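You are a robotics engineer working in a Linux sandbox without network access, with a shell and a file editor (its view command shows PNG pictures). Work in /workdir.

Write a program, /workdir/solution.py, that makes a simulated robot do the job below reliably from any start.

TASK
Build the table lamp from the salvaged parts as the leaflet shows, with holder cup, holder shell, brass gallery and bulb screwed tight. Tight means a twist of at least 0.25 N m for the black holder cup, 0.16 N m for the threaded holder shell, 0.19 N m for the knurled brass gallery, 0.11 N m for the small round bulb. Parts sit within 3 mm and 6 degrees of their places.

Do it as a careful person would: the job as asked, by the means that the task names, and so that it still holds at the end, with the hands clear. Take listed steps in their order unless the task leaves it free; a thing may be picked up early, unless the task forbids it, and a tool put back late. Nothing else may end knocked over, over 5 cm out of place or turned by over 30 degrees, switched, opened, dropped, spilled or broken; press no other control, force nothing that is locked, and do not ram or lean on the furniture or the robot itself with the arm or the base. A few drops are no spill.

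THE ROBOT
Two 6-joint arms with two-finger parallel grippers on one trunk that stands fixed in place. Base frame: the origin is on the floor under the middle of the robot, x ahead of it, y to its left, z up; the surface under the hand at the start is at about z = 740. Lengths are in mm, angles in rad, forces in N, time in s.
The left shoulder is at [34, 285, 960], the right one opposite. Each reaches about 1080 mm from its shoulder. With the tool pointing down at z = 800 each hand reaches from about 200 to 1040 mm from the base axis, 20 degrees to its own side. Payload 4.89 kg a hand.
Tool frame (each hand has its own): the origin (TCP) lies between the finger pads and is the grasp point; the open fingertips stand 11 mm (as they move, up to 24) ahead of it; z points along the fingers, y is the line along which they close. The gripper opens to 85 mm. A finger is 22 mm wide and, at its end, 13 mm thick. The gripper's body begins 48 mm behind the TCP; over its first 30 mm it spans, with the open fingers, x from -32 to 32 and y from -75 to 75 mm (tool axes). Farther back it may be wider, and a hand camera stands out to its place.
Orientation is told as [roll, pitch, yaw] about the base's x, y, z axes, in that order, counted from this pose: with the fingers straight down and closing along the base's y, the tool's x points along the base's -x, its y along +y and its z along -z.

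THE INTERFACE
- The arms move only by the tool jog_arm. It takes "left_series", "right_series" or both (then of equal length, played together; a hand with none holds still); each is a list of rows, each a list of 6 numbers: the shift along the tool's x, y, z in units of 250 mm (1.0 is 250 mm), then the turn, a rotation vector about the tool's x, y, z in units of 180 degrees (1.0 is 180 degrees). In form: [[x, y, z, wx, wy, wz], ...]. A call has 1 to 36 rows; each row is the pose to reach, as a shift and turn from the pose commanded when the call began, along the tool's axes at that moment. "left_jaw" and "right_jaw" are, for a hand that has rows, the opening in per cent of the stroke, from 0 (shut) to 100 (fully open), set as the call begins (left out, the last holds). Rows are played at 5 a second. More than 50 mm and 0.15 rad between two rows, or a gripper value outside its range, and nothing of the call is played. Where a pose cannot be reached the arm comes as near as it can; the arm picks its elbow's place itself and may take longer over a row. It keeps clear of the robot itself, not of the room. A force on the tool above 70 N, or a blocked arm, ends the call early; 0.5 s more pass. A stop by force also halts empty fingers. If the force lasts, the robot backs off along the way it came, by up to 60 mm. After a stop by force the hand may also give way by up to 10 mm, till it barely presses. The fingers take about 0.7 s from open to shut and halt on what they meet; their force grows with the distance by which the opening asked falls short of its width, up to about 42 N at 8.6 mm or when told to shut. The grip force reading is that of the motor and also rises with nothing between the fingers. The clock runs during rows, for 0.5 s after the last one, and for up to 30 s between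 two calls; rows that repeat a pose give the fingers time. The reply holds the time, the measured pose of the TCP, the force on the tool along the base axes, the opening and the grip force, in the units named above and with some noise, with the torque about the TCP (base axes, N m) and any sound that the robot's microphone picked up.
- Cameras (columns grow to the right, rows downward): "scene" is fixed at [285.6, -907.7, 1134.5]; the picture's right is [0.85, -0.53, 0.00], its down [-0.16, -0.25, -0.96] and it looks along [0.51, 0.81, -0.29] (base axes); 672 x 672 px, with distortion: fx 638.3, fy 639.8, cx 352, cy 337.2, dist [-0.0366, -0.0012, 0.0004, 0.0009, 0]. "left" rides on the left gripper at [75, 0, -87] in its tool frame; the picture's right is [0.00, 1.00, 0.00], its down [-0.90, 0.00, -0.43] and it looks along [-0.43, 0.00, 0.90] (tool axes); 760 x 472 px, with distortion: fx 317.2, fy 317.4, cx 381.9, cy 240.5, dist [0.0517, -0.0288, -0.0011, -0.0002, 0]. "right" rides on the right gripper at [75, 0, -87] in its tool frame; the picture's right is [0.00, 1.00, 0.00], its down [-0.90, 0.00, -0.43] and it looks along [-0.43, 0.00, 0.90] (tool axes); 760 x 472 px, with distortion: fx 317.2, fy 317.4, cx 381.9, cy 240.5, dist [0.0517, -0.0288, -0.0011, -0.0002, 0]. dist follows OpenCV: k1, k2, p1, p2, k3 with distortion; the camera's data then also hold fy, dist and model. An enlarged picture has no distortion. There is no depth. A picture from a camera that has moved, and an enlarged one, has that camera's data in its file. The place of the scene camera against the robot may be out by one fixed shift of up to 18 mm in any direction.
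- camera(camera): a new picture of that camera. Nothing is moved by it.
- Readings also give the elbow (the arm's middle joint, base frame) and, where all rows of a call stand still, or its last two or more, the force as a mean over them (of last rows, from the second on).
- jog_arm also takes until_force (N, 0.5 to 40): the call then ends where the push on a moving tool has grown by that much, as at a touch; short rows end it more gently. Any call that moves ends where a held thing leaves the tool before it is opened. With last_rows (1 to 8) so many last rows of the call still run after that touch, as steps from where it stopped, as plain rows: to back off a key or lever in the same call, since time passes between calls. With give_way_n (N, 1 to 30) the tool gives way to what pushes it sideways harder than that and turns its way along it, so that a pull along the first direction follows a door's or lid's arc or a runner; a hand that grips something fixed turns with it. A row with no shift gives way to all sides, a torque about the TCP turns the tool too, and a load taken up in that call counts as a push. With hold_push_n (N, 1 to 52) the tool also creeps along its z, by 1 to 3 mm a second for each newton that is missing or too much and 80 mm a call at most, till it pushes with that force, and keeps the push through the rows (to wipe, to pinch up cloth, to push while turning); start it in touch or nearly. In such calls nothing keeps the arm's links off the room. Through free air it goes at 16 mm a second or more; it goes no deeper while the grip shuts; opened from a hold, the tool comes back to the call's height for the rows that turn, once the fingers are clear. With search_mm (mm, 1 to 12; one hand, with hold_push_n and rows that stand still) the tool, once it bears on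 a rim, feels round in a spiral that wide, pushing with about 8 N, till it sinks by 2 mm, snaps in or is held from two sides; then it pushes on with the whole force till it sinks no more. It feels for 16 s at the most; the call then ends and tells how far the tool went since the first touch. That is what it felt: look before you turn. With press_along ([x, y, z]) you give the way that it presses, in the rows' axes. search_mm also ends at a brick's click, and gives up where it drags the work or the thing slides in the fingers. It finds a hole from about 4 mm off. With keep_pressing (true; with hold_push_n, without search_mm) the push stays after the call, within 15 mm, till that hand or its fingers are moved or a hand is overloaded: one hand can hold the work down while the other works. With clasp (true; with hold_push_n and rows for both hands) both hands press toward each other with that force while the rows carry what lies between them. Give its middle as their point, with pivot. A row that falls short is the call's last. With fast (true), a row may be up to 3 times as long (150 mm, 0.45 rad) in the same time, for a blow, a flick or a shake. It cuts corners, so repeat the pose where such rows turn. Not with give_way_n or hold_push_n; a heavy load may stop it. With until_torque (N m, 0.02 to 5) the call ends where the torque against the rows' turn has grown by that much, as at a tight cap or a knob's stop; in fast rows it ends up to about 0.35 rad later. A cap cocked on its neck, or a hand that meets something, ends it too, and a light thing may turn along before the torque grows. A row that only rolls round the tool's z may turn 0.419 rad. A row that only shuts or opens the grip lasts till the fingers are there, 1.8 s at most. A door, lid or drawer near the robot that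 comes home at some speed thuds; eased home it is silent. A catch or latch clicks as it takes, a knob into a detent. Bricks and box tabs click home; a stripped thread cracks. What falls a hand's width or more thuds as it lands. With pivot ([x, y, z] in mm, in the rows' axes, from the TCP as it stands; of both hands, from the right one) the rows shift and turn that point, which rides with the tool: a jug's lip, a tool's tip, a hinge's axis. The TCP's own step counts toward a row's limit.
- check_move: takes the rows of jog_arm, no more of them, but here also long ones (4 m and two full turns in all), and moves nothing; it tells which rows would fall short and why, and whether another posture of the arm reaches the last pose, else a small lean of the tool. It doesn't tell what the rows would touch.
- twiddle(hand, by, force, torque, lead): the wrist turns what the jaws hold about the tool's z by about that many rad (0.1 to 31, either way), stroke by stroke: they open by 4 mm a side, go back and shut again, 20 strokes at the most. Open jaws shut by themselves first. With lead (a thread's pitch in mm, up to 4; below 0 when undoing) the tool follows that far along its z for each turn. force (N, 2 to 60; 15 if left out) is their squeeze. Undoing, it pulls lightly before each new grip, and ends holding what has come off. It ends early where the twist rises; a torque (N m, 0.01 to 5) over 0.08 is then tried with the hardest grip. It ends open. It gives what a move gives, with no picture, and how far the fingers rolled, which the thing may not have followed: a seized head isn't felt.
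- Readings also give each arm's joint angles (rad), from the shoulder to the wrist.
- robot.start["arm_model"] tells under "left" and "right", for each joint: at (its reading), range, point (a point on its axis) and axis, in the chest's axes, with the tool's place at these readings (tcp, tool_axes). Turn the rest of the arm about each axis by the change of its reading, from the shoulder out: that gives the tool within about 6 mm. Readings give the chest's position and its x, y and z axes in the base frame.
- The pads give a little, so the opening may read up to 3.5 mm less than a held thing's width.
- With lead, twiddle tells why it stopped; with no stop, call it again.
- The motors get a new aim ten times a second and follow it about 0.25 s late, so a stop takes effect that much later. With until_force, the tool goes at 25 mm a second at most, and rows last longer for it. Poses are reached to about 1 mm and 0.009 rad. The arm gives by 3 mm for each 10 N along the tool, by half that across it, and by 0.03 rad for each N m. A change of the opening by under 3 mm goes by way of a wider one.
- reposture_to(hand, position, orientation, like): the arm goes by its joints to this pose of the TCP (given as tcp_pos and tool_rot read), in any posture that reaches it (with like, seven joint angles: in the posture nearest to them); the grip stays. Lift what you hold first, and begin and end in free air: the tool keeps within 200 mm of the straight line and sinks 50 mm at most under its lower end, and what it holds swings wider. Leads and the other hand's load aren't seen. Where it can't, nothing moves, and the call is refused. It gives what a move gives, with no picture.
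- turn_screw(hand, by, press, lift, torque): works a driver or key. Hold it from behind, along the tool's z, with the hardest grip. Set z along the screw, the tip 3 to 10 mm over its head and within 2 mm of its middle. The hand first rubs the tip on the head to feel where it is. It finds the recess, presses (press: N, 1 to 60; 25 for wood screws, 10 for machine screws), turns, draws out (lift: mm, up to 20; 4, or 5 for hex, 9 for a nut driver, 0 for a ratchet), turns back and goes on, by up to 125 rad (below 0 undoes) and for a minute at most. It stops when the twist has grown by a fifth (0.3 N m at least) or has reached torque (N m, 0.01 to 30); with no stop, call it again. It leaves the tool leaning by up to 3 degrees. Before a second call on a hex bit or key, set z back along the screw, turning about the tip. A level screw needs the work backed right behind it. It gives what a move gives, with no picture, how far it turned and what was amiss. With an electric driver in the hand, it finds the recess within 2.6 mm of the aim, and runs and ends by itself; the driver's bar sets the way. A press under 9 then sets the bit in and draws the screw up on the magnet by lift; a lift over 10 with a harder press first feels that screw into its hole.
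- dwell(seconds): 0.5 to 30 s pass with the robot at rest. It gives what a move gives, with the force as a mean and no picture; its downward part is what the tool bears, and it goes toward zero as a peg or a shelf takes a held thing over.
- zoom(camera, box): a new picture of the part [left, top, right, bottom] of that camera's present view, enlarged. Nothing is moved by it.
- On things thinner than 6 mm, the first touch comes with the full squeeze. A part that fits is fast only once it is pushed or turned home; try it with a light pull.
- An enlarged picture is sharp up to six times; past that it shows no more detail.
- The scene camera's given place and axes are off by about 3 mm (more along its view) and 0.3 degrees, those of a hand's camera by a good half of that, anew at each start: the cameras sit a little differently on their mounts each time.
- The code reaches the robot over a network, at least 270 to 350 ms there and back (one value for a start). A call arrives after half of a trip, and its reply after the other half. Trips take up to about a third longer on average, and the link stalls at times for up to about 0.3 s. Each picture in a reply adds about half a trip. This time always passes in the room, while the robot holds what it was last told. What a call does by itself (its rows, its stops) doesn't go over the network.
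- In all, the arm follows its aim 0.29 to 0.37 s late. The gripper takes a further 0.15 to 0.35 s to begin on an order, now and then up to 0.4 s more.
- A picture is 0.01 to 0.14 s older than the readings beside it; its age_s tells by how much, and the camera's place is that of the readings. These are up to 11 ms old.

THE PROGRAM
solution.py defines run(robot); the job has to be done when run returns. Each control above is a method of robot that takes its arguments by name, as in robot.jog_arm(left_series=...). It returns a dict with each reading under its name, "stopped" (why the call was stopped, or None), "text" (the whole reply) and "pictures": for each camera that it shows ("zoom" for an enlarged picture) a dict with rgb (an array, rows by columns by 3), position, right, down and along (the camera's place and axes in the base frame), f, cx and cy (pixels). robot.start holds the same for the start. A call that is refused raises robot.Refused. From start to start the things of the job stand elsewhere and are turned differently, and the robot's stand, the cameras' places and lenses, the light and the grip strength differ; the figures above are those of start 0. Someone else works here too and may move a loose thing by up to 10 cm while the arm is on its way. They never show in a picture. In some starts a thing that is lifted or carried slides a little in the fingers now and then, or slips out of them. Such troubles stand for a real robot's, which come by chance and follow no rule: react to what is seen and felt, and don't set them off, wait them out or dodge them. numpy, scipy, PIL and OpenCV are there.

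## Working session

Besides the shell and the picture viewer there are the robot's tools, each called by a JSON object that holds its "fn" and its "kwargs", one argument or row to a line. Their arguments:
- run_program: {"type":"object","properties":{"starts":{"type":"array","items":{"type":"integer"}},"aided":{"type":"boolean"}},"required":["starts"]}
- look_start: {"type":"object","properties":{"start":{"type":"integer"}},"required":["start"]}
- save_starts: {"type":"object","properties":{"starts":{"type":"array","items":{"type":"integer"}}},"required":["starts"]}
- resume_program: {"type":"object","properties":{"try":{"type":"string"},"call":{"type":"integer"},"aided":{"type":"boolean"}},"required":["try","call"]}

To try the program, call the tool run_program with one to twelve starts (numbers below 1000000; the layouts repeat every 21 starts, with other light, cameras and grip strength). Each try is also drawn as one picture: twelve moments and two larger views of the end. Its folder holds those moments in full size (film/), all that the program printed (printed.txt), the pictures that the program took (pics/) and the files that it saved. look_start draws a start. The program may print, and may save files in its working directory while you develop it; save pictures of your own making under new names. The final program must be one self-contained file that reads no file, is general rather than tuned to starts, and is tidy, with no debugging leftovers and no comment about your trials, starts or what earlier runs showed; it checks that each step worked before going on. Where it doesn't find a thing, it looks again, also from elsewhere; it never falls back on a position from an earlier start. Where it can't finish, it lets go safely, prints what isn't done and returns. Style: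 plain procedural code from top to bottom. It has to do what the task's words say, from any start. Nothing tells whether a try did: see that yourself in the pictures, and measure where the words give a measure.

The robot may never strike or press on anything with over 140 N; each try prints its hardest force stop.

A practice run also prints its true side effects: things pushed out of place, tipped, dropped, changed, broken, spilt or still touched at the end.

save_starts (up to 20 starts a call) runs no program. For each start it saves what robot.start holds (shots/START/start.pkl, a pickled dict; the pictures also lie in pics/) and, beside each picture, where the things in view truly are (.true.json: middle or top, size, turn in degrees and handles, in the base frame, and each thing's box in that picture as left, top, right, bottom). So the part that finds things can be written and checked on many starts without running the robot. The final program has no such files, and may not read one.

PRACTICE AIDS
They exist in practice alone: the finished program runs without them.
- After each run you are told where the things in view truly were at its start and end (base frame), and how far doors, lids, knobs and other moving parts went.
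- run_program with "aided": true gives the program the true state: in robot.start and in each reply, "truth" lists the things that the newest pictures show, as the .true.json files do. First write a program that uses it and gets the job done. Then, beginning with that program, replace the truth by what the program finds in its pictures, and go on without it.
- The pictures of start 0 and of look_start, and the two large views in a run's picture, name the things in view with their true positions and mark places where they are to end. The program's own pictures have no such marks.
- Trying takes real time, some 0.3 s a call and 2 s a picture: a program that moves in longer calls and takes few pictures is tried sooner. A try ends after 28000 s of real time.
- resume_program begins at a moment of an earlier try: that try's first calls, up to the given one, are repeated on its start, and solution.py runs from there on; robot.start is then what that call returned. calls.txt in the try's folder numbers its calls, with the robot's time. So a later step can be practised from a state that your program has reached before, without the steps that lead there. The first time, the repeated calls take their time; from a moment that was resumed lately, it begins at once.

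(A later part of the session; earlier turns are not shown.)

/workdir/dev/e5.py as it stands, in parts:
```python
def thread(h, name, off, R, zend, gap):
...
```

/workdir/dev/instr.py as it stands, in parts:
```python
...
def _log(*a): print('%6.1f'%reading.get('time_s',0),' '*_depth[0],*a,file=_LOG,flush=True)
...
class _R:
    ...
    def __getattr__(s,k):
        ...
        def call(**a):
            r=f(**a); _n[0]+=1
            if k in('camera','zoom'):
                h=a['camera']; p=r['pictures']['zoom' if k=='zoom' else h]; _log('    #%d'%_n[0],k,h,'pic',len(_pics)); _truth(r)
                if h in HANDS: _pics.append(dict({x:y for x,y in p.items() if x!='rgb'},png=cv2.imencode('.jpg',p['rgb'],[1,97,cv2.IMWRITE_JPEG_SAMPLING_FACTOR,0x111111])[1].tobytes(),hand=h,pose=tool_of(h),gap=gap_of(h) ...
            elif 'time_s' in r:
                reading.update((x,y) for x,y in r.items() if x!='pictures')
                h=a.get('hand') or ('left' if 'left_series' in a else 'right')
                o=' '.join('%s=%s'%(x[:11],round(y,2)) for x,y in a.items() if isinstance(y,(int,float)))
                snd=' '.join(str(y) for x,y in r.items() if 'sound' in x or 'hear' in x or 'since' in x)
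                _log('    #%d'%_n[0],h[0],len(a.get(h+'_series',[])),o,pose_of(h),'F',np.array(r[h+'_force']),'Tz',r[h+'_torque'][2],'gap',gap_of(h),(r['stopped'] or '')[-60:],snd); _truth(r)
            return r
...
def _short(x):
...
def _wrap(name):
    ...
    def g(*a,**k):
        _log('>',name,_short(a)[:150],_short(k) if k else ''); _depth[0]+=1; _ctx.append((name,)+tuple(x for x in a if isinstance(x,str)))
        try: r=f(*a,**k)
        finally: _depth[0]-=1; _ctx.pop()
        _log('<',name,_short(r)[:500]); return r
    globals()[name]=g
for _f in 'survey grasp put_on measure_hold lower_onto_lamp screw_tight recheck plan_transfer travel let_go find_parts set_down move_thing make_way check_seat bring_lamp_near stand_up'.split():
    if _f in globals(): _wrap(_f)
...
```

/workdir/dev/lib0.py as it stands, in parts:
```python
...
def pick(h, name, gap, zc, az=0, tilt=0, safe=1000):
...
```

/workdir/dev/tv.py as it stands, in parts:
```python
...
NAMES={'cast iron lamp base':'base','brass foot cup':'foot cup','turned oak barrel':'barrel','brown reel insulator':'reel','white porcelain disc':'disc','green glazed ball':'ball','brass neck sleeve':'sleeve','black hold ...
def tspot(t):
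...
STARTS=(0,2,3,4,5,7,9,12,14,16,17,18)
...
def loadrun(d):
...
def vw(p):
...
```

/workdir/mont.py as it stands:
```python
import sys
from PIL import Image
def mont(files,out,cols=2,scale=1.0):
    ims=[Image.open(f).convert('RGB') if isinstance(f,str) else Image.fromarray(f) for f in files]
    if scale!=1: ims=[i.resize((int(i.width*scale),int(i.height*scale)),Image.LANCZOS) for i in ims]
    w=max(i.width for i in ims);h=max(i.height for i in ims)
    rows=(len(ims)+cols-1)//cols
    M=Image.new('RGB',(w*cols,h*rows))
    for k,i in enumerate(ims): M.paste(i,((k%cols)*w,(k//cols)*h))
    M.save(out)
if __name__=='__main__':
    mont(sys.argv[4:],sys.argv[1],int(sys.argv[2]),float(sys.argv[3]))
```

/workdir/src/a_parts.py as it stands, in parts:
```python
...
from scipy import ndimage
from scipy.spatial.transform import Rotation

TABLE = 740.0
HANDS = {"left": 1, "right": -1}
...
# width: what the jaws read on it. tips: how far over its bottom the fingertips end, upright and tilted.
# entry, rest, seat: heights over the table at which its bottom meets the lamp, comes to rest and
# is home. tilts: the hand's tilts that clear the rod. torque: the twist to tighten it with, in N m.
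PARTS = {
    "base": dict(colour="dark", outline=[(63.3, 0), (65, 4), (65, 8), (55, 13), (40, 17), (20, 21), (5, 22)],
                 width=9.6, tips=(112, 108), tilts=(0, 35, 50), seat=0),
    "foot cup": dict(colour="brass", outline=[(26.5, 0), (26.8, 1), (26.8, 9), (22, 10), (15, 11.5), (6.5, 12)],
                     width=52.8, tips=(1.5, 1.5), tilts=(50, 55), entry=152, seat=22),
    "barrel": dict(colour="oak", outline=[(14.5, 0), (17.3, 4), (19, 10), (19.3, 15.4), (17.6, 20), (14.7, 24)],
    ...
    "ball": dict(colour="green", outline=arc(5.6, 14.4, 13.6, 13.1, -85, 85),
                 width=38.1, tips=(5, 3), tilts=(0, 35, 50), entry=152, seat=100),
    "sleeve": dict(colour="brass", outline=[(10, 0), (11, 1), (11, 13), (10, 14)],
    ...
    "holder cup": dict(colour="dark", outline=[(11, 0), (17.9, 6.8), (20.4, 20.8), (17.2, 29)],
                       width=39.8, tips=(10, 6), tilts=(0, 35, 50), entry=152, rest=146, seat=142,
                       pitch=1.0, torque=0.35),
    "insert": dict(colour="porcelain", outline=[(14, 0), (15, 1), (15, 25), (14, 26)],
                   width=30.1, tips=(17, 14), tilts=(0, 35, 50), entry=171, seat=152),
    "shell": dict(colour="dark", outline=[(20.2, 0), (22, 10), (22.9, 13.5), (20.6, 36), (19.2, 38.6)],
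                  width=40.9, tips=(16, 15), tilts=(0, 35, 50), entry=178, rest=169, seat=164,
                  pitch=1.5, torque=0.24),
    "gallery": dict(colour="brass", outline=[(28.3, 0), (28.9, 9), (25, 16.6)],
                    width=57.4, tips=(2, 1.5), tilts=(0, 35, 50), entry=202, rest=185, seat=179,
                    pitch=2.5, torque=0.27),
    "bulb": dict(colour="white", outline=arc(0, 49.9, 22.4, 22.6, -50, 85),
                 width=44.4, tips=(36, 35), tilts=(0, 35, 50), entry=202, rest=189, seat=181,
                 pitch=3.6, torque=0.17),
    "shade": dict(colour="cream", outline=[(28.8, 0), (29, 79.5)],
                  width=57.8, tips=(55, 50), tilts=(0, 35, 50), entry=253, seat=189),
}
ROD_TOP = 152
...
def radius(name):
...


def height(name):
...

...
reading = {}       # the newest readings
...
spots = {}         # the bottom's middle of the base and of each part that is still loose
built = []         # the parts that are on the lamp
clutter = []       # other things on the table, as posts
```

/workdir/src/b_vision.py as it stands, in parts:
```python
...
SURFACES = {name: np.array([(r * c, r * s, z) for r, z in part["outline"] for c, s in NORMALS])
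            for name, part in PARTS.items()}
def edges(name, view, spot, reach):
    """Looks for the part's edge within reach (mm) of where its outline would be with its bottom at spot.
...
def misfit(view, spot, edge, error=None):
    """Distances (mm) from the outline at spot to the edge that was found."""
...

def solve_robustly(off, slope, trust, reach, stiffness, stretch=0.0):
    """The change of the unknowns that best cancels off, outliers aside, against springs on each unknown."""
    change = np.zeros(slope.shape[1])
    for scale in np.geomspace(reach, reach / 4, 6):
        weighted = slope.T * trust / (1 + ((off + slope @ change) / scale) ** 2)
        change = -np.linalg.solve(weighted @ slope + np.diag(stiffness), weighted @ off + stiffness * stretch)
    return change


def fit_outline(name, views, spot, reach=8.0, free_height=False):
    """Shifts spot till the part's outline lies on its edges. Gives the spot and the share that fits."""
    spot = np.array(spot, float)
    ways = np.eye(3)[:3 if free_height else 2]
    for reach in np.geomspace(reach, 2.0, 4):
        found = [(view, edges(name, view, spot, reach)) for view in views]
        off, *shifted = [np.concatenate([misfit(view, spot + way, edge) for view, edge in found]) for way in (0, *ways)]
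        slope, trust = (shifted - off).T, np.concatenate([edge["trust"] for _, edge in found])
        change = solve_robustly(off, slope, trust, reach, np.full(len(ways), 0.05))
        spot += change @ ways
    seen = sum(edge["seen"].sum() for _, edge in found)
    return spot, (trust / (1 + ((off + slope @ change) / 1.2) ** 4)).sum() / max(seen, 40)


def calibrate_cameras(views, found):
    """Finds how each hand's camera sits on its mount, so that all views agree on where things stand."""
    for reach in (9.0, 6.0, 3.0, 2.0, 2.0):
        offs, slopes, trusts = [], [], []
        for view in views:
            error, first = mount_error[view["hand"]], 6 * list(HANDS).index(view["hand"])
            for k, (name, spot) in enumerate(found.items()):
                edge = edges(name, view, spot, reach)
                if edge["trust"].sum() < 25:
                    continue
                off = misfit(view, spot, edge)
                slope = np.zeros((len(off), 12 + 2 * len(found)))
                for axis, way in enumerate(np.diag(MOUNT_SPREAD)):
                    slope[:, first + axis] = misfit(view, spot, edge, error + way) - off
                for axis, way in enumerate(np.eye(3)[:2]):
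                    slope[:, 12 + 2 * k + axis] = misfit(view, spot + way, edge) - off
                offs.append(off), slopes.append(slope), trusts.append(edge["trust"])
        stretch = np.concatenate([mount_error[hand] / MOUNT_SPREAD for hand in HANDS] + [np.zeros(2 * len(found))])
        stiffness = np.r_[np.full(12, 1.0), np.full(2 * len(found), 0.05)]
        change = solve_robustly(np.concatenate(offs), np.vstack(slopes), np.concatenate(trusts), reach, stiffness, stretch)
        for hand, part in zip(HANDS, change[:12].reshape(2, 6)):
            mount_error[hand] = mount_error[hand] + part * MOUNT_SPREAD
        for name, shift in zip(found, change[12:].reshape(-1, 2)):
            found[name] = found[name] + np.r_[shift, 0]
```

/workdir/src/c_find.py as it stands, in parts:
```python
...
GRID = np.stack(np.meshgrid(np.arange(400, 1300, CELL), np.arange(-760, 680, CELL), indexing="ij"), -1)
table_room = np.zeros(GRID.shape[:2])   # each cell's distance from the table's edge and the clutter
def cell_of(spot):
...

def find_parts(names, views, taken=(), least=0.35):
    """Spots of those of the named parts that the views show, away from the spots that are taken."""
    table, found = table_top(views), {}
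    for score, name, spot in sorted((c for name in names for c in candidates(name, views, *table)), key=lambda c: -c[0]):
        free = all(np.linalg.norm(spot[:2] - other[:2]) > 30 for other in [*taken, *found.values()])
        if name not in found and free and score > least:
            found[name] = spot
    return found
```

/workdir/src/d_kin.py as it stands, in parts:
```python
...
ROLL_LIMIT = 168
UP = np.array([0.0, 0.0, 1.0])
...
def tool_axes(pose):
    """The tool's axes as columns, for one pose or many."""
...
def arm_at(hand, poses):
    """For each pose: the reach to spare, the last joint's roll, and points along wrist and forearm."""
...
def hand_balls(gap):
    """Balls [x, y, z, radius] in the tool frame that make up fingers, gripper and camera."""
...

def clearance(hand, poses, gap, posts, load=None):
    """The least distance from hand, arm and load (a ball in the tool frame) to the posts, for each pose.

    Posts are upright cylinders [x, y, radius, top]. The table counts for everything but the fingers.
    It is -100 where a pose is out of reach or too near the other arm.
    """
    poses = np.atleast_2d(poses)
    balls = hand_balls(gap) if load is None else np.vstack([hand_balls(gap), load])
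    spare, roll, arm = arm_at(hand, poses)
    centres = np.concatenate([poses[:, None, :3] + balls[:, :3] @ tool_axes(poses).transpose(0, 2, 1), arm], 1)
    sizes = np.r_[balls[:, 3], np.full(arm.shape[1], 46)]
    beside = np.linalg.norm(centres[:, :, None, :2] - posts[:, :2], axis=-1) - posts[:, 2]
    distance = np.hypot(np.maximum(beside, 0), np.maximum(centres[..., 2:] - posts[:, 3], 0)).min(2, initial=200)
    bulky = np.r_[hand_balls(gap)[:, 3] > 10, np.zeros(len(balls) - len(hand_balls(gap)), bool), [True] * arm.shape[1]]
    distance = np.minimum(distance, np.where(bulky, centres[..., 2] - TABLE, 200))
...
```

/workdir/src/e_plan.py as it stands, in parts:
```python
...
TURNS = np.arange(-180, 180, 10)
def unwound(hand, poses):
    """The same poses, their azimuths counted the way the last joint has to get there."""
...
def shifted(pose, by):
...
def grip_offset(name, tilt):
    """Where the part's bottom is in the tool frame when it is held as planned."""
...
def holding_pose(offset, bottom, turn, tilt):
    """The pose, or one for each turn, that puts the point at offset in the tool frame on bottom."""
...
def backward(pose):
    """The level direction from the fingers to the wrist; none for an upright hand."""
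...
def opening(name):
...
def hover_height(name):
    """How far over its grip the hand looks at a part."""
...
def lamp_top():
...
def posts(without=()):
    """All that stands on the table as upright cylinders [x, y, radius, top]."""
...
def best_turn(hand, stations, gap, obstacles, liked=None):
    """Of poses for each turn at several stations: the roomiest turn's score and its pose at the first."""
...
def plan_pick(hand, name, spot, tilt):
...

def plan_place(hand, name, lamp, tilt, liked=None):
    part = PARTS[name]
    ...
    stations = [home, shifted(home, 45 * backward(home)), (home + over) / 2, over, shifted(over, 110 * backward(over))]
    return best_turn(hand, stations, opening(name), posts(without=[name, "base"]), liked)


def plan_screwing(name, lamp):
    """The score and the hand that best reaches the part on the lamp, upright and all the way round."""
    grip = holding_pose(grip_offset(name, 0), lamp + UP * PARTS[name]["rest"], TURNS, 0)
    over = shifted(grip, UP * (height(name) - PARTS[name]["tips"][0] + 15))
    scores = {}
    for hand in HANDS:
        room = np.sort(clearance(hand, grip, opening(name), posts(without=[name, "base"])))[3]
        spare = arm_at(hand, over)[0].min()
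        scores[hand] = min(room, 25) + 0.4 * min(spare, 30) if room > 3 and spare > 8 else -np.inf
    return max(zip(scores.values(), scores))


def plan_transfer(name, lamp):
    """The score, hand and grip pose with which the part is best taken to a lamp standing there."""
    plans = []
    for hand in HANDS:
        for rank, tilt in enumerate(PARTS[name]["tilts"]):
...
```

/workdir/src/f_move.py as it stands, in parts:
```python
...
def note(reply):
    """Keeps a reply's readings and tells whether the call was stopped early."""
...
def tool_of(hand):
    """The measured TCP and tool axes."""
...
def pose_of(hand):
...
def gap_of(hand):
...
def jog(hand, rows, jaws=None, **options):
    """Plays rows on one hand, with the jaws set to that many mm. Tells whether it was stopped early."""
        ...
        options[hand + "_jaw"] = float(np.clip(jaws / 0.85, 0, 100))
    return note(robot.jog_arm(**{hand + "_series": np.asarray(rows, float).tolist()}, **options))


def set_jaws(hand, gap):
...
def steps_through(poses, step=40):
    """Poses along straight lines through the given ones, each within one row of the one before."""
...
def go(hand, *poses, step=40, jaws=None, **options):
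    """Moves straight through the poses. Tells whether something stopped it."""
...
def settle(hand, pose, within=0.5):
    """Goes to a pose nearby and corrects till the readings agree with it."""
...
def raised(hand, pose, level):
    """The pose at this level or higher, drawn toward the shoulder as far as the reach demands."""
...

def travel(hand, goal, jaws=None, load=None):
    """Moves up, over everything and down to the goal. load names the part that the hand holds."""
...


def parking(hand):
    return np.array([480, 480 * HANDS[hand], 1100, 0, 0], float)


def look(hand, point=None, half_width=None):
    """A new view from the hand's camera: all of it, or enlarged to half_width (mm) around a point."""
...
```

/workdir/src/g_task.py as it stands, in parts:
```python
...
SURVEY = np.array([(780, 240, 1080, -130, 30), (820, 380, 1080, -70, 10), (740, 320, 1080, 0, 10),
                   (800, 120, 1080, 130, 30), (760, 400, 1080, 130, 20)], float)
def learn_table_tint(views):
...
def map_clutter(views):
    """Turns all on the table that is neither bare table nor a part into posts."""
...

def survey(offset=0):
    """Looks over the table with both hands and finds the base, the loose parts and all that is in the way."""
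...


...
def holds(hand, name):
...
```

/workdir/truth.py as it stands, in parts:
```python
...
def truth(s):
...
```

View /workdir/pics/clutter.png

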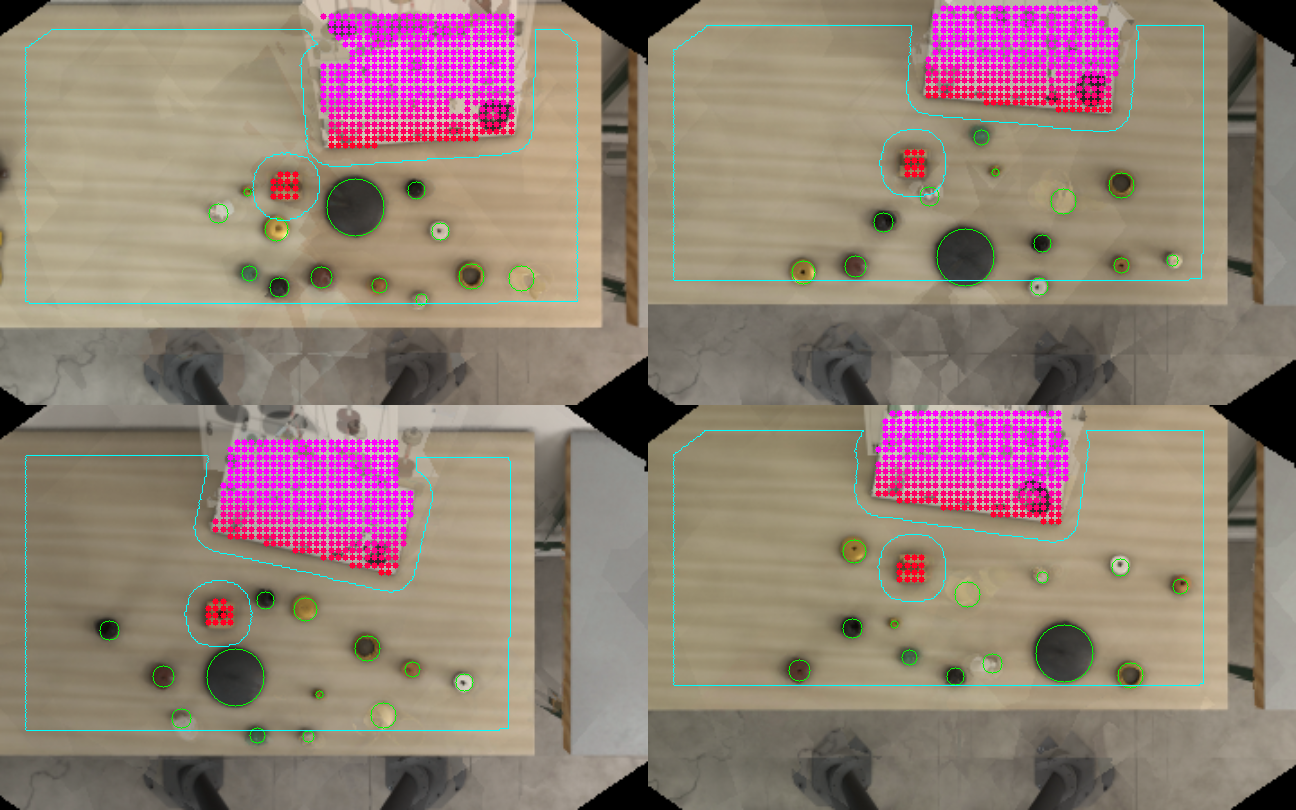

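```bash
cd /workdir && cp -r src src_v1 && python3 - <<'E'
def sub(f,pairs):
    s=open(f).read()
    for a,b in pairs:
        assert s.count(a)==1,(f,a,s.count(a)); s=s.replace(a,b)
    open(f,'w').write(s)
sub('src/a_parts.py',[
("width=38.1, tips=(5, 3)","width=38.1, tips=(3, 3)"),
("width=39.8, tips=(10, 6)","width=40.2, tips=(6, 5)"),
("pitch=1.0, torque","turns=4.0, torque"),("pitch=1.5, torque","turns=3.0, torque"),("pitch=2.5, torque","turns=2.5, torque"),("pitch=3.6, torque","turns=2.0, torque"),
("tips=(17, 14), tilts=(0, 35, 50), entry=171, seat=152","tips=(14, 14), tilts=(0, 35, 50), entry=171, rest=157, seat=152"),
("tips=(36, 35)","tips=(31, 31)"),("tips=(55, 50)","tips=(50, 48)"),
("""# entry, rest, seat: heights over the table at which its bottom meets the lamp, comes to rest and
# is home. tilts: the hand's tilts that clear the rod. torque: the twist to tighten it with, in N m.""",
"""# tilts: the hand's tilts that clear the rod. entry, rest, seat: heights over the table at which its
# bottom meets the lamp, may be let go and is home. turns: the length of its thread.
# torque: the twist that makes it tight and the one to aim for, in N m."""),
("torque=0.35","torque=(0.25, 0.35)"),("torque=0.24","torque=(0.16, 0.24)"),("torque=0.27","torque=(0.19, 0.27)"),("torque=0.17","torque=(0.11, 0.17)"),
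("""clutter = []       # other things on the table, as posts
""","""turned = {}        # how many turns each threaded part has made
clutter = []       # other things on the table, as posts
load = {}          # what is being carried: hand, name, tilt and its bottom's offset in the tool frame
""")])
s=open('src/b_vision.py').read()
a=s.index("def fit_outline"); b=s.index("def calibrate_cameras")
s=s[:a]+'''def fit_outline(name, views, guess, reach=8.0, springs=(0.05, 0.05, 1e6)):
    """Shifts the part from guess, against springs along x, y and z, till its outline lies on its edges.

    Gives its spot and the share of the outline that fits.
    """
    spot = np.array(guess, float)
    for reach in np.geomspace(reach, 2.0, 4):
        found = [(view, edges(name, view, spot, reach)) for view in views]
        off, *moved = [np.concatenate([misfit(view, spot + way, edge) for view, edge in found]) for way in (0, *np.eye(3))]
        slope, trust = (moved - off).T, np.concatenate([edge["trust"] for _, edge in found])
        change = solve_robustly(off, slope, trust, reach, np.array(springs), spot - guess)
        spot += change
    seen = sum(edge["seen"].sum() for _, edge in found)
    return spot, (trust / (1 + ((off + slope @ change) / 1.2) ** 4)).sum() / max(seen, 40)


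'''+s[b:]
s=s.replace("reach, stiffness, stretch=0.0):","reach, stiffness, stretch):")
open('src/b_vision.py','w').write(s)
sub('src/c_find.py',[("least=0.35","least=0.3")])
s=open('src/d_kin.py').read()
a=s.index("def clearance")
s=s[:a]+'''def clearance(hand, poses, gap, posts, carried=np.zeros((0, 3))):
    """The least distance from hand, arm and carried points (tool frame) to the posts, for each pose.

    Posts are upright cylinders [x, y, radius, top]. The table counts for all but fingers and load.
    It is -100 where a pose is out of reach or too near the other arm.
    """
    balls = np.vstack([hand_balls(gap), np.c_[carried, np.full(len(carried), 3)]])
    spare, roll, arm = arm_at(hand, poses)
    centres = np.concatenate([poses[:, None, :3] + balls[:, :3] @ tool_axes(poses).transpose(0, 2, 1), arm], 1)
    sizes = np.r_[balls[:, 3], np.full(arm.shape[1], 46)]
    beside = cdist(centres[..., :2].reshape(-1, 2), posts[:, :2]).reshape(*centres.shape[:2], -1) - posts[:, 2]
    distance = np.hypot(np.maximum(beside, 0), np.maximum(centres[..., 2:] - posts[:, 3], 0)).min(2, initial=200)
    distance = np.minimum(distance, np.where(sizes > 10, centres[..., 2] - TABLE, 200))
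    allowed = (spare > 6) & (abs(roll) < ROLL_LIMIT) & (HANDS[hand] * centres[..., 1].T > -370).all(0)
    return np.where(allowed, (distance - sizes).min(1), -100)
'''
open('src/d_kin.py','w').write(s)
sub('src/a_parts.py',[("from scipy.spatial.transform","from scipy.spatial.distance import cdist\nfrom scipy.spatial.transform")])
s=open('src/e_plan.py').read()
a=s.index("def plan_screwing"); b=s.index("def plan_transfer")
s=s[:a]+'''def plan_screwing(name, lamp):
    """The margin (mm) and the hand that best reaches the part on the lamp, upright and all the way round."""
    grip = holding_pose(grip_offset(name, 0), lamp + UP * PARTS[name]["rest"], TURNS, 0)
    over = shifted(grip, UP * (height(name) - PARTS[name]["tips"][0] + 12))
    margins = []
    for hand in HANDS:
        room = np.sort(clearance(hand, grip, opening(name), posts(without=[name, "base"])))[3]
        margins.append((min(room, arm_at(hand, over)[0].min() - 6), hand))
    return max(margins)


def lamp_in_reach(margin):
    return all(plan_screwing(name, spots["base"])[0] > margin for name in PARTS if "turns" in PARTS[name])


'''+s[b:]
s=s.replace("def plan_place(hand, name, lamp, tilt, liked=None):","def plan_place(hand, name, lamp, tilt):").replace('''posts(without=[name, "base"]), liked)''','''posts(without=[name, "base"]))''')
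s+='''

def free_spots(name, near):
    """Spots on the table with room for the thing, the nearest first."""
    room = table_room + 10
    for other, spot in spots.items():
        if other != name:
            room = np.minimum(room, np.linalg.norm(GRID - spot[:2], axis=2) - radius(other))
    places = GRID[::5, ::5][room[::5, ::5] > radius(name) + 20]
    return [np.r_[place, TABLE] for place in sorted(places, key=lambda place: np.linalg.norm(place - near[:2]))]


def plan_shift(name, suits):
    """Hand, grip pose and the nearest new spot for a thing such that suits() holds; None if there is none."""
    picks = [(*plan_pick(hand, name, spots[name], tilt), hand) for hand in HANDS for tilt in (0, 35, 50)]
    picks = sorted((pick for pick in picks if pick[0] > -np.inf), key=lambda pick: 0.2 * pick[1][4] - pick[0])
    old = spots[name]
    try:
        for spot in free_spots(name, old)[:400 if picks else 0]:
            spots[name] = spot
            if suits():
                for _, grip, hand in picks:
                    if plan_pick(hand, name, spot, grip[4])[0] > 12:
                        return hand, grip, spot
    finally:
        spots[name] = old
'''
open('src/e_plan.py','w').write(s)

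s=open('src/f_move.py').read()
s=s.replace('''    return note(robot.jog_arm(**{hand + "_series": np.asarray(rows, float).tolist()}, **options))
''','''    stopped = note(robot.jog_arm(**{hand + "_series": np.asarray(rows, float).tolist()}, **options))
    if load.get("hand") == hand and gap_of(hand) < 0.75 * PARTS[load["name"]]["width"]:
        name = load["name"]
        load.clear()
        raise RuntimeError("the %s slipped out of the fingers" % name)
    return stopped
''')
a=s.index("def travel"); b=s.index("def parking")
s=s[:a]+'''def routes(hand, start, goal, levels):
    """Ways up, across and down at each level: straight, and by a place near the robot where it can turn."""
    for level in levels:
        up, down = raised(hand, start, level), raised(hand, goal, level)
        hub = np.r_[720, (up[1] + down[1]) / 2 * 0.6 + 120 * HANDS[hand], max(up[2], down[2])]
        yield [up, down, goal]
        for tilt in (goal[4], 0):
            yield [up, np.r_[hub, (up[3] + down[3]) / 2, tilt], down, goal]
            yield [up, *(unwound(hand, np.r_[hub, np.clip(end[3], -130, 130), tilt]) for end in (up, down)), down, goal]


def travel(hand, goal, jaws=85, low=False):
    """Moves up, over everything and down to the goal, with the other arm out of the way."""
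    other = next(name for name in HANDS if name != hand)
    if np.linalg.norm(pose_of(other)[:3] - parking(other)[:3]) > 30 and np.any(goal != parking(hand)):
        travel(other, parking(other))
    start, goal, carried = pose_of(hand), unwound(hand, goal), np.zeros((0, 3))
    levels = TABLE + np.r_[[35, 75, 125] * low, lamp_top() + np.array([60, 25, 110])]
    if load.get("hand") == hand:
        upright = tool_axes(np.array([0, 0, 0, 0, load["tilt"]]))
        carried = load["offset"] + np.vstack([np.zeros(3), SURFACES[load["name"]][::5]]) @ upright
        levels, jaws = levels + PARTS[load["name"]]["tips"][0], None
    gap, obstacles = max(gap_of(hand), jaws or 0), posts()
    enough = min(15, clearance(hand, np.array([start, goal]), gap, obstacles, carried).min() - 3)
    most_room, best = -np.inf, None
    for route in routes(hand, start, goal, levels):
        room = clearance(hand, steps_through([start, *route], 20), gap, obstacles, carried).min()
        if room > most_room:
            most_room, best = room, route
        if room >= max(enough, 0):
            break
    if most_room < min(enough, 0):
        raise RuntimeError("there is no clear way for the %s arm" % hand)
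    if go(hand, *best, jaws=jaws):
        raise RuntimeError("the %s arm was stopped on its way: %s" % (hand, reading["stopped"]))


'''+s[b:]
open('src/f_move.py','w').write(s)

s=open('src/g_task.py').read()
a=s.index("def survey")
s=s[:a]+'''def survey(offset):
    """Looks over the table with both hands and finds the base, the loose parts and all that is in the way."""
    views = []
    for hand, side in HANDS.items():
        for pose in SURVEY:
            travel(hand, shifted(pose, [offset, 0, 0]) * [1, side, 1, side, 1])
            views.append(look(hand))
    names = [name for name in PARTS if name not in built and name != load.get("name")]
    if not table_tint:
        learn_table_tint(views)
        for least in (0.2, 0.3):
            calibrate_cameras(views, find_parts(names, views, least=least))
    spots.update(find_parts(names, views))
    map_clutter(views)


def need(*names):
    """Makes sure that it is known where these things stand, looking again from elsewhere if it isn't."""
    for offset in (0, -50, 40):
        if not all(name in spots for name in names):
            survey(offset)
    if not all(name in spots for name in names):
        raise LookupError("can't find the " + " and the ".join(name for name in names if name not in spots))


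def still_there(name, view):
    """Measures a thing's spot anew in a view and tells whether it is about the same.

    If the thing is gone, it is looked for in all that the camera sees.
    """
    if edges(name, view, spots[name], 2)["seen"].mean() < 0.4:
        return True
    spot, share = fit_outline(name, [view], spots[name], reach=6)
    if share > 0.35 and np.linalg.norm(spot - spots[name]) < 8:
        spots[name] = spot
        return True
    del spots[name]
    spots.update(find_parts([name], [look(view["hand"])], taken=list(spots.values())))
    return False


def seen_on_lamp(hand, name):
    """Looks at the lamp from the side, if need be from both. Gives the part's spot on it, or None."""
    part = PARTS[name]
    bottom = spots["base"] + UP * part["rest" if "turns" in part else "seat"]
    middle = bottom + UP * height(name) / 2
    beside = holding_pose(np.array([-100, 0, max(70, TABLE + 130 - middle[2])]), middle, TURNS, 0)
    for liked in np.array([90, -90]) * np.copysign(1, pose_of(hand)[3]):
        travel(hand, best_turn(hand, [beside], 85, posts(), liked)[1])
        view = look(hand, middle, radius(name) + height(name) / 3 + 15)
        spot, share = fit_outline(name, [view], bottom, reach=9, springs=(30, 30, 0.02))
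        if share > 0.35:
            return spot


# ---------------------------------------------------------------- handling

def grips(hand, name):
    return abs(gap_of(hand) - PARTS[name]["width"]) < 3


def pick_up(hand, name, grip):
    """Goes to the thing, checks on the way down that it is still there, and grips it. Tells whether it has it."""
    turn, tilt = grip[3:]
    travel(hand, shifted(grip, UP * hover_height(name)), jaws=opening(name))
    if not still_there(name, look(hand)):
        return False
    near = (ROD_TOP if name == "base" else height(name)) + 10 - PARTS[name]["tips"][bool(tilt)]
    stopped = go(hand, holding_pose(grip_offset(name, tilt), spots[name] + UP * near, turn, tilt), step=20)
    if not stopped and still_there(name, look(hand, spots[name] + UP * height(name) / 2, radius(name) + 20)):
        grip = holding_pose(grip_offset(name, tilt), spots[name], turn, tilt)
        settle(hand, shifted(grip, UP * near), 1.0)
        if not go(hand, shifted(grip, UP * 2), until_force=8):
            settle(hand, grip, 0.7)
            set_jaws(hand, 0)
            if grips(hand, name):
                tcp, axes = tool_of(hand)
                load.update(hand=hand, name=name, tilt=tilt, offset=(spots.pop(name) - tcp) @ axes * [1, 0, 1])
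                return True
            set_jaws(hand, opening(name))
    go(hand, shifted(grip, UP * hover_height(name)))
    return False


def load_spot():
    tcp, axes = tool_of(load["hand"])
    return tcp + axes @ load["offset"]


def measure_load():
    """Looks where the carried part is in the fingers now; it may have slid down in them."""
    hand, name = load["hand"], load["name"]
    view = look(hand, load_spot() + UP * height(name) / 2, radius(name) + height(name) / 4 + 12)
    sideways = 0.05 if load["tilt"] else 3
    fits = [fit_outline(name, [view], load_spot() - UP * slide, 5, (sideways, sideways, 0.05)) for slide in (0, 6)]
    spot, share = max(fits, key=lambda fit: fit[1])
    if share > 0.3:
        tcp, axes = tool_of(hand)
        load["offset"] = (spot - tcp) @ axes


def let_go(hand, name, clear_level):
    """Opens the jaws and draws the hand back till the fingertips are above clear_level."""
    load.clear()
    set_jaws(hand, min(PARTS[name]["width"] + 12, 85))
    pose = pose_of(hand)
    if pose[4] > 10:
        pose = shifted(pose, -45 * tool_axes(pose)[:, 2])
        go(hand, pose, step=15)
    go(hand, shifted(pose, UP * max(clear_level + 25 - pose[2], 0)), step=25)


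def set_down(places):
    """Stands the carried thing on the first of these spots on the table that the hand can reach."""
    hand, name, tilt = load["hand"], load["name"], load["tilt"]
    for spot in places:
        score, grip = plan_pick(hand, name, spot, tilt)
        if score > -np.inf:
            break
    else:
        raise RuntimeError("there is no free place for the " + name)
    go(hand, shifted(pose_of(hand), UP * 15), step=8)
    travel(hand, holding_pose(load["offset"], spot + UP * 15, grip[3], tilt), low=True)
    go(hand, shifted(pose_of(hand), -UP * 19), step=3, until_force=6)
    spots[name] = np.r_[load_spot()[:2], TABLE]
    let_go(hand, name, TABLE + (ROD_TOP if name == "base" else height(name)))


def shift(name, suits):
    """Moves a thing to the nearest spot with which suits() holds. Tells whether there is such a spot."""
    plan = plan_shift(name, suits) if name != "base" or "ball" not in built else None
    if plan and pick_up(plan[0], name, plan[1]):
        set_down([plan[2]])
    return bool(plan)


def make_way(name):
    """Moves the part, the lamp or a neighbour of theirs, so that the part can be taken to the lamp."""
    def suits():
        return plan_transfer(name, spots["base"])[0] > 15 and lamp_in_reach(2)

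    if shift(name, suits):
        return
    for other in sorted(spots, key=lambda other: np.linalg.norm(spots[other] - spots[name]))[1:]:
        spot = spots[other]
        if other != "base":
            spots[other] = spot + [0, 5000, 0]
        helps = other == "base" or suits()
        spots[other] = spot
        if helps and shift(other, suits):
            return
    raise LookupError("can't get at the " + name)


# ---------------------------------------------------------------- building

def lower_onto_lamp():
    """Lowers the carried part till it rests, feeling for the way where it bears on a rim. Tells whether it does."""
    hand, part = load["hand"], PARTS[load["name"]]
    entry, rest = TABLE + part["entry"], TABLE + part.get("rest", part["seat"])
    go(hand, shifted(pose_of(hand), UP * (entry - 7 - load_spot()[2])), step=3, until_force=4)
    for searches in range(4):
        if rest + 2 < load_spot()[2] < entry - 3.5:
            go(hand, shifted(pose_of(hand), UP * (rest - 3 - load_spot()[2])), step=5, until_force=6, give_way_n=2)
        if load_spot()[2] < rest + 3 or searches == 3:
            return load_spot()[2] < rest + 3
        jog(hand, np.zeros((5, 6)), hold_push_n=8, search_mm=4, press_along=(-UP @ tool_of(hand)[1]).tolist())


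def put_on():
    """Carries the part over the lamp, sets it on and lets go."""
    hand, name, tilt = load["hand"], load["name"], load["tilt"]
    part = PARTS[name]
    go(hand, shifted(pose_of(hand), UP * hover_height(name)), step=20)
    for _ in range(4):
        need("base")
        score, home = plan_place(hand, name, spots["base"], tilt)
        if score == -np.inf:
            break
        over = holding_pose(load["offset"], spots["base"] + UP * (part["entry"] + 22), home[3], tilt)
        travel(hand, shifted(over, 110 * backward(over)))
        if not still_there("base", look(hand, spots["base"], 90)):
            continue
        measure_load()
        go(hand, holding_pose(load["offset"], spots["base"] + UP * (part["entry"] + 15), home[3], tilt))
        settle(hand, holding_pose(load["offset"], spots["base"] + UP * (part["entry"] + 5), home[3], tilt), 0.4)
        if lower_onto_lamp():
            return let_go(hand, name, TABLE + max(lamp_top(), part["seat"] + height(name) + 8))
        go(hand, shifted(pose_of(hand), UP * (TABLE + part["entry"] + 20 - load_spot()[2])), step=5, give_way_n=2)
    raise RuntimeError("the %s doesn't go on the lamp" % name)


def roll(hand, angle, row_angle=0.41, **options):
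    """Rolls the hand about its own axis. Gives whether it was stopped early and the turns that it made."""
    rows = np.zeros((int(np.ceil(abs(angle) / row_angle)), 6))
    rows[:, 5] = np.linspace(0, angle, len(rows) + 1)[1:] / np.pi
    before = pose_of(hand)[3]
    return jog(hand, rows, **options), (before - pose_of(hand)[3]) / 360


def screw_tight(name):
    """Turns the part down stroke by stroke, each centred anew on the lamp, and then slowly up to its torque."""
    part, offset = PARTS[name], grip_offset(name, 0)
    (tight, aim), wide = part["torque"], min(part["width"] + 16, 85)
    margin, hand = plan_screwing(name, spots["base"])
    if margin < 0:
        raise LookupError("the lamp is out of reach")
    over = holding_pose(offset, spots["base"] + UP * (part["rest"] + height(name) + 12 - part["tips"][0]), 0, 0)
    over[3] = 160 - arm_at(hand, over)[1]
    travel(hand, over, jaws=wide)
    stops = 0
    while turned.setdefault(name, 0.0) < part["turns"] + 2:
        if not still_there("base", look(hand, spots["base"], 90)):
            raise RuntimeError("the lamp has been moved")
        level = np.interp(turned[name], [0, part["turns"]], [part["rest"], part["seat"]])
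        settle(hand, holding_pose(offset, spots["base"] + UP * level, over[3], 0))
        set_jaws(hand, 0)
        if not grips(hand, name):
            raise RuntimeError("the fingers don't find the %s on the lamp" % name)
        if stops:
            stopped, stroke = roll(hand, 3.0, 0.1, hold_push_n=8, until_torque=aim)
        else:
            stopped, stroke = roll(hand, 5.55, hold_push_n=5, until_torque=0.7 * aim)
        twist = -reading[hand + "_torque"][2]
        stops = stops + 1 if stopped else 0
        turned[name] += stroke
        if stops > 1 and turned[name] < part["turns"] - 0.4:
            turned[name] += roll(hand, -2 * np.pi * stroke - 0.01)[1]
            raise RuntimeError("the %s binds before it is home" % name)
        if stops > 3 or stops > 1 and twist > tight + 0.02:
            return let_go(hand, name, TABLE + lamp_top())
        set_jaws(hand, wide)
        roll(hand, -2 * np.pi * stroke - 0.01)
    raise LookupError("the %s turns without getting tight" % name)


def fetch(name):
    """Takes the next step toward getting the part on the lamp, and notes it as built once it is seen there."""
    need("base", name)
    if not lamp_in_reach(8) and shift("base", lambda: lamp_in_reach(20)):
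        return
    score, hand, grip = plan_transfer(name, spots["base"])
    if score == -np.inf:
        return make_way(name)
    if pick_up(hand, name, grip):
        put_on()
        check_seat(hand, name)


def check_seat(hand, name):
    part = PARTS[name]
    built.append(name)
    spot = seen_on_lamp(hand, name)


def make_safe():
    """Sets down what is being carried and opens the jaws."""
    if load:
        set_down(free_spots(load["name"], load_spot()))
    for hand in HANDS:
        set_jaws(hand, min(gap_of(hand) + 14, 85))


def fit(name):
    """Gets one part on the lamp and tight, starting over where something goes wrong."""
    for _ in range(12):
        try:
            if name not in built:
                fetch(name)
            if name in built:
                need("base")
                return screw_tight(name) if "turns" in PARTS[name] else None
        except (RuntimeError, robot.Refused) as trouble:
            print("Trying again:", trouble)
            make_safe()
    raise LookupError("too many tries with the " + name)


def run(real_robot):
    global robot
    robot = real_robot
    note(robot.start)
    to_do = list(PARTS)[1:]
    try:
        need(*PARTS)
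        while to_do:
            fit(to_do[0])
            del to_do[0]
    except Exception as trouble:
        print("Stopped: %s. Not done: %s." % (trouble, ", ".join(to_do)))
        make_safe()
    for hand in HANDS:
        travel(hand, parking(hand))
'''
open('src/g_task.py','w').write(s)
sub('dev/instr.py',[("'survey grasp put_on measure_hold lower_onto_lamp screw_tight recheck plan_transfer travel let_go find_parts set_down move_thing make_way check_seat bring_lamp_near stand_up'","'survey pick_up put_on measure_load lower_onto_lamp screw_tight still_there fetch let_go find_parts set_down shift plan_shift make_way seen_on_lamp make_safe stand_up'"),
("built=list(built),","built=list(built),load=dict(load),"),
("""        try: r=f(*a,**k)
""","""        try: r=f(*a,**k)
        except Exception as e:
            if not hasattr(e,'logged'): e.logged=1; _log('EXC',repr(e),'' if isinstance(e,RuntimeError) else _tb.format_exc())
            raise
"""),
("_log('>',name,_short(a)[:150],_short(k) if k else '')","_log('>',name,_short(a)[:150],_short(k)[:60] if k else '',_short(load) if name in('put_on','lower_onto_lamp') else '')"),
("_log('<',name,_short(r)[:500]); return r","if r is not None: _log('<',name,_short(r)[:500])\n        return r"),
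])
E
./build.sh dev/instr.py
cat > dev/t6.py <<'E'
# planner on the surveyed layouts, with the real clutter
from tv import *
import tv; tv.pose_of=lambda h: np.zeros(5)
def pick_up(hand,name,grip):
    load.update(hand=hand,name=name,tilt=grip[4],old=spots.pop(name)); return True
def set_down(places):
    out.append('<%s %s%d %s>'%(load['name'],load['hand'][0],load['tilt'],(places[0]-load['old'])[:2].round())); spots[load['name']]=places[0]; load.clear()
def put_on():
    out.append('%s:%s%d'%(load['name'][:4],load['hand'][0],load['tilt'])); built.append(load['name']); load.clear()
tv.pick_up=pick_up; tv.set_down=set_down; tv.put_on=put_on; tv.check_seat=lambda *a:0
tv.survey=lambda o:0
from tv import load as loadsurvey
E
grep -n "^def load" dev/tv.py
```

```text
1083 solution.py
14:def load(s,keep=(0,1,2,3)):
29:def loadrun(d):
```

```bash
cd /workdir/dev && sed -i 's/^def load(s/def load_survey(s/' tv.py && sed -i 's/=load(s/=load_survey(s/' t*.py && cat > t6.py <<'E'
# planner on the surveyed layouts, with the real clutter; with a number: that many random layouts on each table
import tv
from tv import *
reading.update(left_tcp_pos=[480,480,1100],right_tcp_pos=[480,-480,1100],left_tool_rot=[0,0,0],right_tool_rot=[0,0,0],left_finger_gap=85,right_finger_gap=85)
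P={h:parking(h) for h in HANDS}; tv.pose_of=lambda h:P[h].copy()
def go(hand,*poses,jaws=None,**k):
    for p in steps_through([P[hand],*poses],20)[::2]:
        if load.get('hand')==hand and p[0]<front[0]: out.append('OFFTABLE'); break
    P[hand]=unwound(hand,poses[-1]); 
    if jaws: reading[hand+'_finger_gap']=jaws
    return False
def set_jaws(hand,gap): reading[hand+'_finger_gap']=gap or PARTS[cur[0]]['width']
cur=[0]; front=[0]
def still(name,view): cur[0]=name; return True
def lower():
    P[load['hand']][2]-=load_spot()[2]-TABLE-PARTS[load['name']]['seat']; out.append('%s:%s%d'%(load['name'][:4],load['hand'][0],load['tilt'])); return True
_sd=tv.set_down
def set_down(places):
    n=load['name']; old=load_spot(); t='<%s %s%d'%(n,load['hand'][0],load['tilt']); _sd(places); out.append(t+' %s>'%(spots[n]-old)[:2].round())
tv.go=go; tv.set_jaws=set_jaws; tv.still_there=still; tv.look=lambda *a:0; tv.measure_load=lambda:0; tv.lower_onto_lamp=lower; tv.set_down=set_down
tv.tool_of=lambda h:(P[h][:3].copy(),tool_axes(P[h])); tv.fit_outline=lambda n,v,s,*a,**k:(s,1); tv.survey=lambda o:0
def screw(name):
    m,hand=plan_screwing(name,spots['base']); part=PARTS[name]
    over = holding_pose(grip_offset(name,0), spots["base"] + UP * (part["rest"] + height(name) + 12 - part["tips"][0]), 0, 0); over[3] = 160 - arm_at(hand, over)[1]
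    travel(hand,over); out.append('(%s%.0f)'%(hand[0],m))
    if m<0: raise LookupError('screw')
tv.screw_tight=screw
N=int(sys.argv[1]); rng=np.random.default_rng(int(sys.argv[2]))
for s in map(int,sys.argv[3:]):
    if s in STARTS: V,T=load_survey(s); calibrate_cameras(V,dict(T))
    else: D=loadrun(glob.glob('../runs/*_start%d'%s)[-1]); V=[vw(p) for p in D['pics'][:10]]; T={NAMES[k]:tspot(t) for k,t in truth(s).items() if k in NAMES}
    spots.clear(); spots.update(T); map_clutter(V); front[0]=GRID[(table_room>0).any(1).argmax(),0,0]-16
    for k in range(N+1):
        spots.clear(); built.clear(); load.clear(); out=[]; t=time.time()
        if k==0: spots.update(T)
        else:
            spots['base']=T['base']
            for n in list(PARTS)[1:]:
                while 1:
                    p=np.array([rng.uniform(front[0]+35,front[0]+400),T['base'][1]+rng.uniform(-450,450),TABLE])
                    if table_room[cell_of(p)]>radius(n)+5 and all(np.linalg.norm(p-q)>radius(n)+radius(m)+32 for m,q in spots.items()) and np.hypot(p[0]-34,abs(p[1])-285)<1080: break
                spots[n]=p
        for h in HANDS: P[h]=parking(h)
        try:
            for n in list(PARTS)[1:]: tv.fit(n)
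        except Exception as e: out.append('FAIL %r %s'%(e,spots.get(n)))
        print(s,k,' '.join(o for o in out if N==0 or o[0] in '<FO'),'%.0fs'%(time.time()-t),flush=True)
E
(python3 t6.py 0 0 0 1 2 3 4 5 6 7 8 > /tmp/a.txt 2>&1 & python3 t6.py 0 0 9 10 11 12 13 14 16 17 18 >/tmp/b.txt 2>&1; wait); cat /tmp/a.txt /tmp/b.txt
```

```text
0 0 foot:r50 barr:r40 reel:r40 disc:r0 ball:r0 slee:r0 hold:r0 (r49) inse:r0 shel:l35 (r38) gall:r0 (r41) bulb:r0 (r19) shad:r35 19s
1 0 foot:l50 barr:l40 reel:l40 disc:r0 ball:r0 slee:r35 hold:r0 (r47) inse:r0 shel:r0 (r36) gall:r0 (r39) bulb:r35 (r17) shad:r35 16s
2 0 foot:l50 barr:r40 reel:r40 disc:r0 ball:r0 slee:r0 hold:r0 (r63) inse:r0 shel:r0 (r52) gall:r0 (r55) bulb:r0 (r32) shad:r0 17s
3 0 foot:r50 barr:r40 reel:l40 disc:r0 ball:r0 slee:r0 hold:r0 (r133) inse:r0 shel:r35 (r154) gall:r0 (r153) bulb:r0 (r147) shad:r0 14s
4 0 foot:l50 barr:l40 reel:l40 disc:r0 ball:l0 slee:l0 hold:r0 (r107) inse:r0 shel:l0 (r95) gall:r0 (r98) bulb:l0 (r74) shad:r0 15s
5 0 <base l0 [-154.  -95.]> foot:l50 barr:l40 reel:l40 disc:l0 ball:l0 slee:l0 hold:l35 (r138) inse:l0 shel:l0 (r126) gall:r0 (r129) bulb:l0 (r104) shad:r0 16s
6 0 foot:l50 barr:r40 reel:r40 disc:l0 ball:r35 slee:r35 hold:r0 (r108) inse:r0 shel:l0 (r97) gall:r0 (r100) bulb:l0 (r75) shad:r0 11s
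7 0 <base l0 [-34.   4.]> foot:l50 barr:l40 reel:l40 disc:l50 <shade l35 [-28.   5.]> ball:r35 slee:l0 hold:r35 (l61) inse:r35 shel:l0 (l50) gall:l35 (l53) bulb:l0 (l30) shad:r35 14s
8 0 foot:l50 barr:r40 reel:l40 disc:l0 ball:r0 slee:l35 hold:r0 (r83) inse:l0 shel:l0 (r72) gall:r0 (r75) bulb:l35 (r52) shad:r0 13s
9 0 foot:r50 barr:r40 reel:l40 disc:r0 ball:l0 slee:l0 hold:l0 (l121) inse:l0 shel:l0 (l146) gall:r0 (l144) bulb:l0 (l154) shad:l0 12s
10 0 <base l0 [-23.  -5.]> foot:l50 barr:l40 reel:l40 disc:r0 ball:l0 slee:l0 hold:r35 (l54) inse:r0 shel:l0 (l43) gall:l0 (l46) bulb:l35 (l23) shad:r35 17s
11 0 foot:l50 barr:r40 reel:r40 disc:l0 ball:l0 slee:l0 hold:r0 (r57) inse:r0 shel:l0 (r46) gall:r0 (r49) bulb:l35 (r26) shad:r35 17s
12 0 foot:l50 barr:r40 reel:l40 disc:r0 ball:r0 slee:l35 hold:r0 (r130) inse:r0 shel:l35 (r153) gall:r0 (r151) bulb:r0 (r135) shad:r35 13s
13 0 foot:l50 barr:r40 reel:r40 disc:r0 ball:l0 slee:l0 hold:r0 (r124) inse:r0 shel:l0 (r146) gall:r0 (r144) bulb:l0 (r125) shad:r0 13s
14 0 foot:l50 barr:r40 reel:r40 disc:r35 ball:l0 slee:r0 hold:l0 (r83) inse:r0 shel:l0 (r72) gall:r0 (r75) bulb:l0 (r51) shad:r0 16s
16 0 <base r0 [-42. -41.]> foot:l50 barr:r40 reel:r40 disc:r0 ball:r35 slee:l35 hold:r0 (r57) inse:r50 shel:r35 (r46) gall:r35 (r49) bulb:l35 (r26) shad:r35 12s
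17 0 foot:l50 barr:r40 reel:r40 disc:r50 ball:r0 slee:l35 hold:r0 (r138) inse:r0 shel:l35 (r126) gall:r0 (r129) bulb:l35 (r104) shad:r0 16s
18 0 foot:l50 barr:r40 reel:l40 disc:r0 ball:r35 slee:r0 hold:r0 (r100) inse:r0 shel:l35 (r89) gall:r0 (r92) bulb:r50 (r67) shad:r35 10s
```

```bash
cd /workdir/dev && (timeout 560 python3 t6.py 6 1 1 5 7 16 > /tmp/a.txt 2>&1 & timeout 560 python3 t6.py 6 2 9 12 13 6 >/tmp/b.txt 2>&1; wait); cat /tmp/a.txt /tmp/b.txt | cut -c1-250
```

```text
1 0  16s
1 1  16s
1 2  20s
1 3  16s
1 4  18s
1 5  17s
1 6  15s
5 0 <base l0 [-154.  -95.]> 15s
5 1 <base l0 [-34.  25.]> 15s
5 2 <base l0 [-34.  25.]> 15s
5 3 <base l0 [-194.  125.]> 18s
5 4 <base l0 [-34.  25.]> 18s
5 5 <base l0 [-74. -55.]> 20s
5 6 <base l0 [-34.  25.]> 17s
7 0 <base l0 [-34.   4.]> <shade l35 [-28.   5.]> 14s
7 1 <base l0 [-34.   4.]> FAIL AttributeError("'NoneType' object has no attribute 'Refused'") [1067.14   -3.08  740.  ] 9s
7 2 <base l0 [-34.   4.]> 10s
7 3 <base l0 [-34.   4.]> 11s
7 4 <base l0 [-34.   4.]> 13s
7 5 <base l0 [-34.   4.]> 9s
7 6 <base l0 [-34.   4.]> 9s
16 0 <base r0 [-42. -41.]> 11s
16 1 <base r0 [-42. -41.]> 9s
16 2 <base r0 [-42. -41.]> 9s
16 3 <base r0 [-42. -41.]> 9s
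16 4 <base r0 [-42. -41.]> 11s
16 5 <base r0 [-42. -41.]> FAIL AttributeError("'NoneType' object has no attribute 'Refused'") [1071.78   -7.75  740.  ] 68s
16 6 <base r0 [-42. -41.]> 14s
9 0  12s
9 1  11s
9 2  12s
9 3  14s
9 4  15s
9 5  13s
9 6  15s
12 0  13s
12 1  14s
12 2  13s
12 3  10s
12 4  9s
12 5  12s
12 6  16s
13 0  16s
13 1  15s
13 2  15s
13 3  14s
13 4  12s
13 5  14s
13 6  12s
6 0  12s
6 1  9s
6 2  9s
6 3 OFFTABLE 9s
6 4  9s
6 5 OFFTABLE 9s
6 6  8s
```

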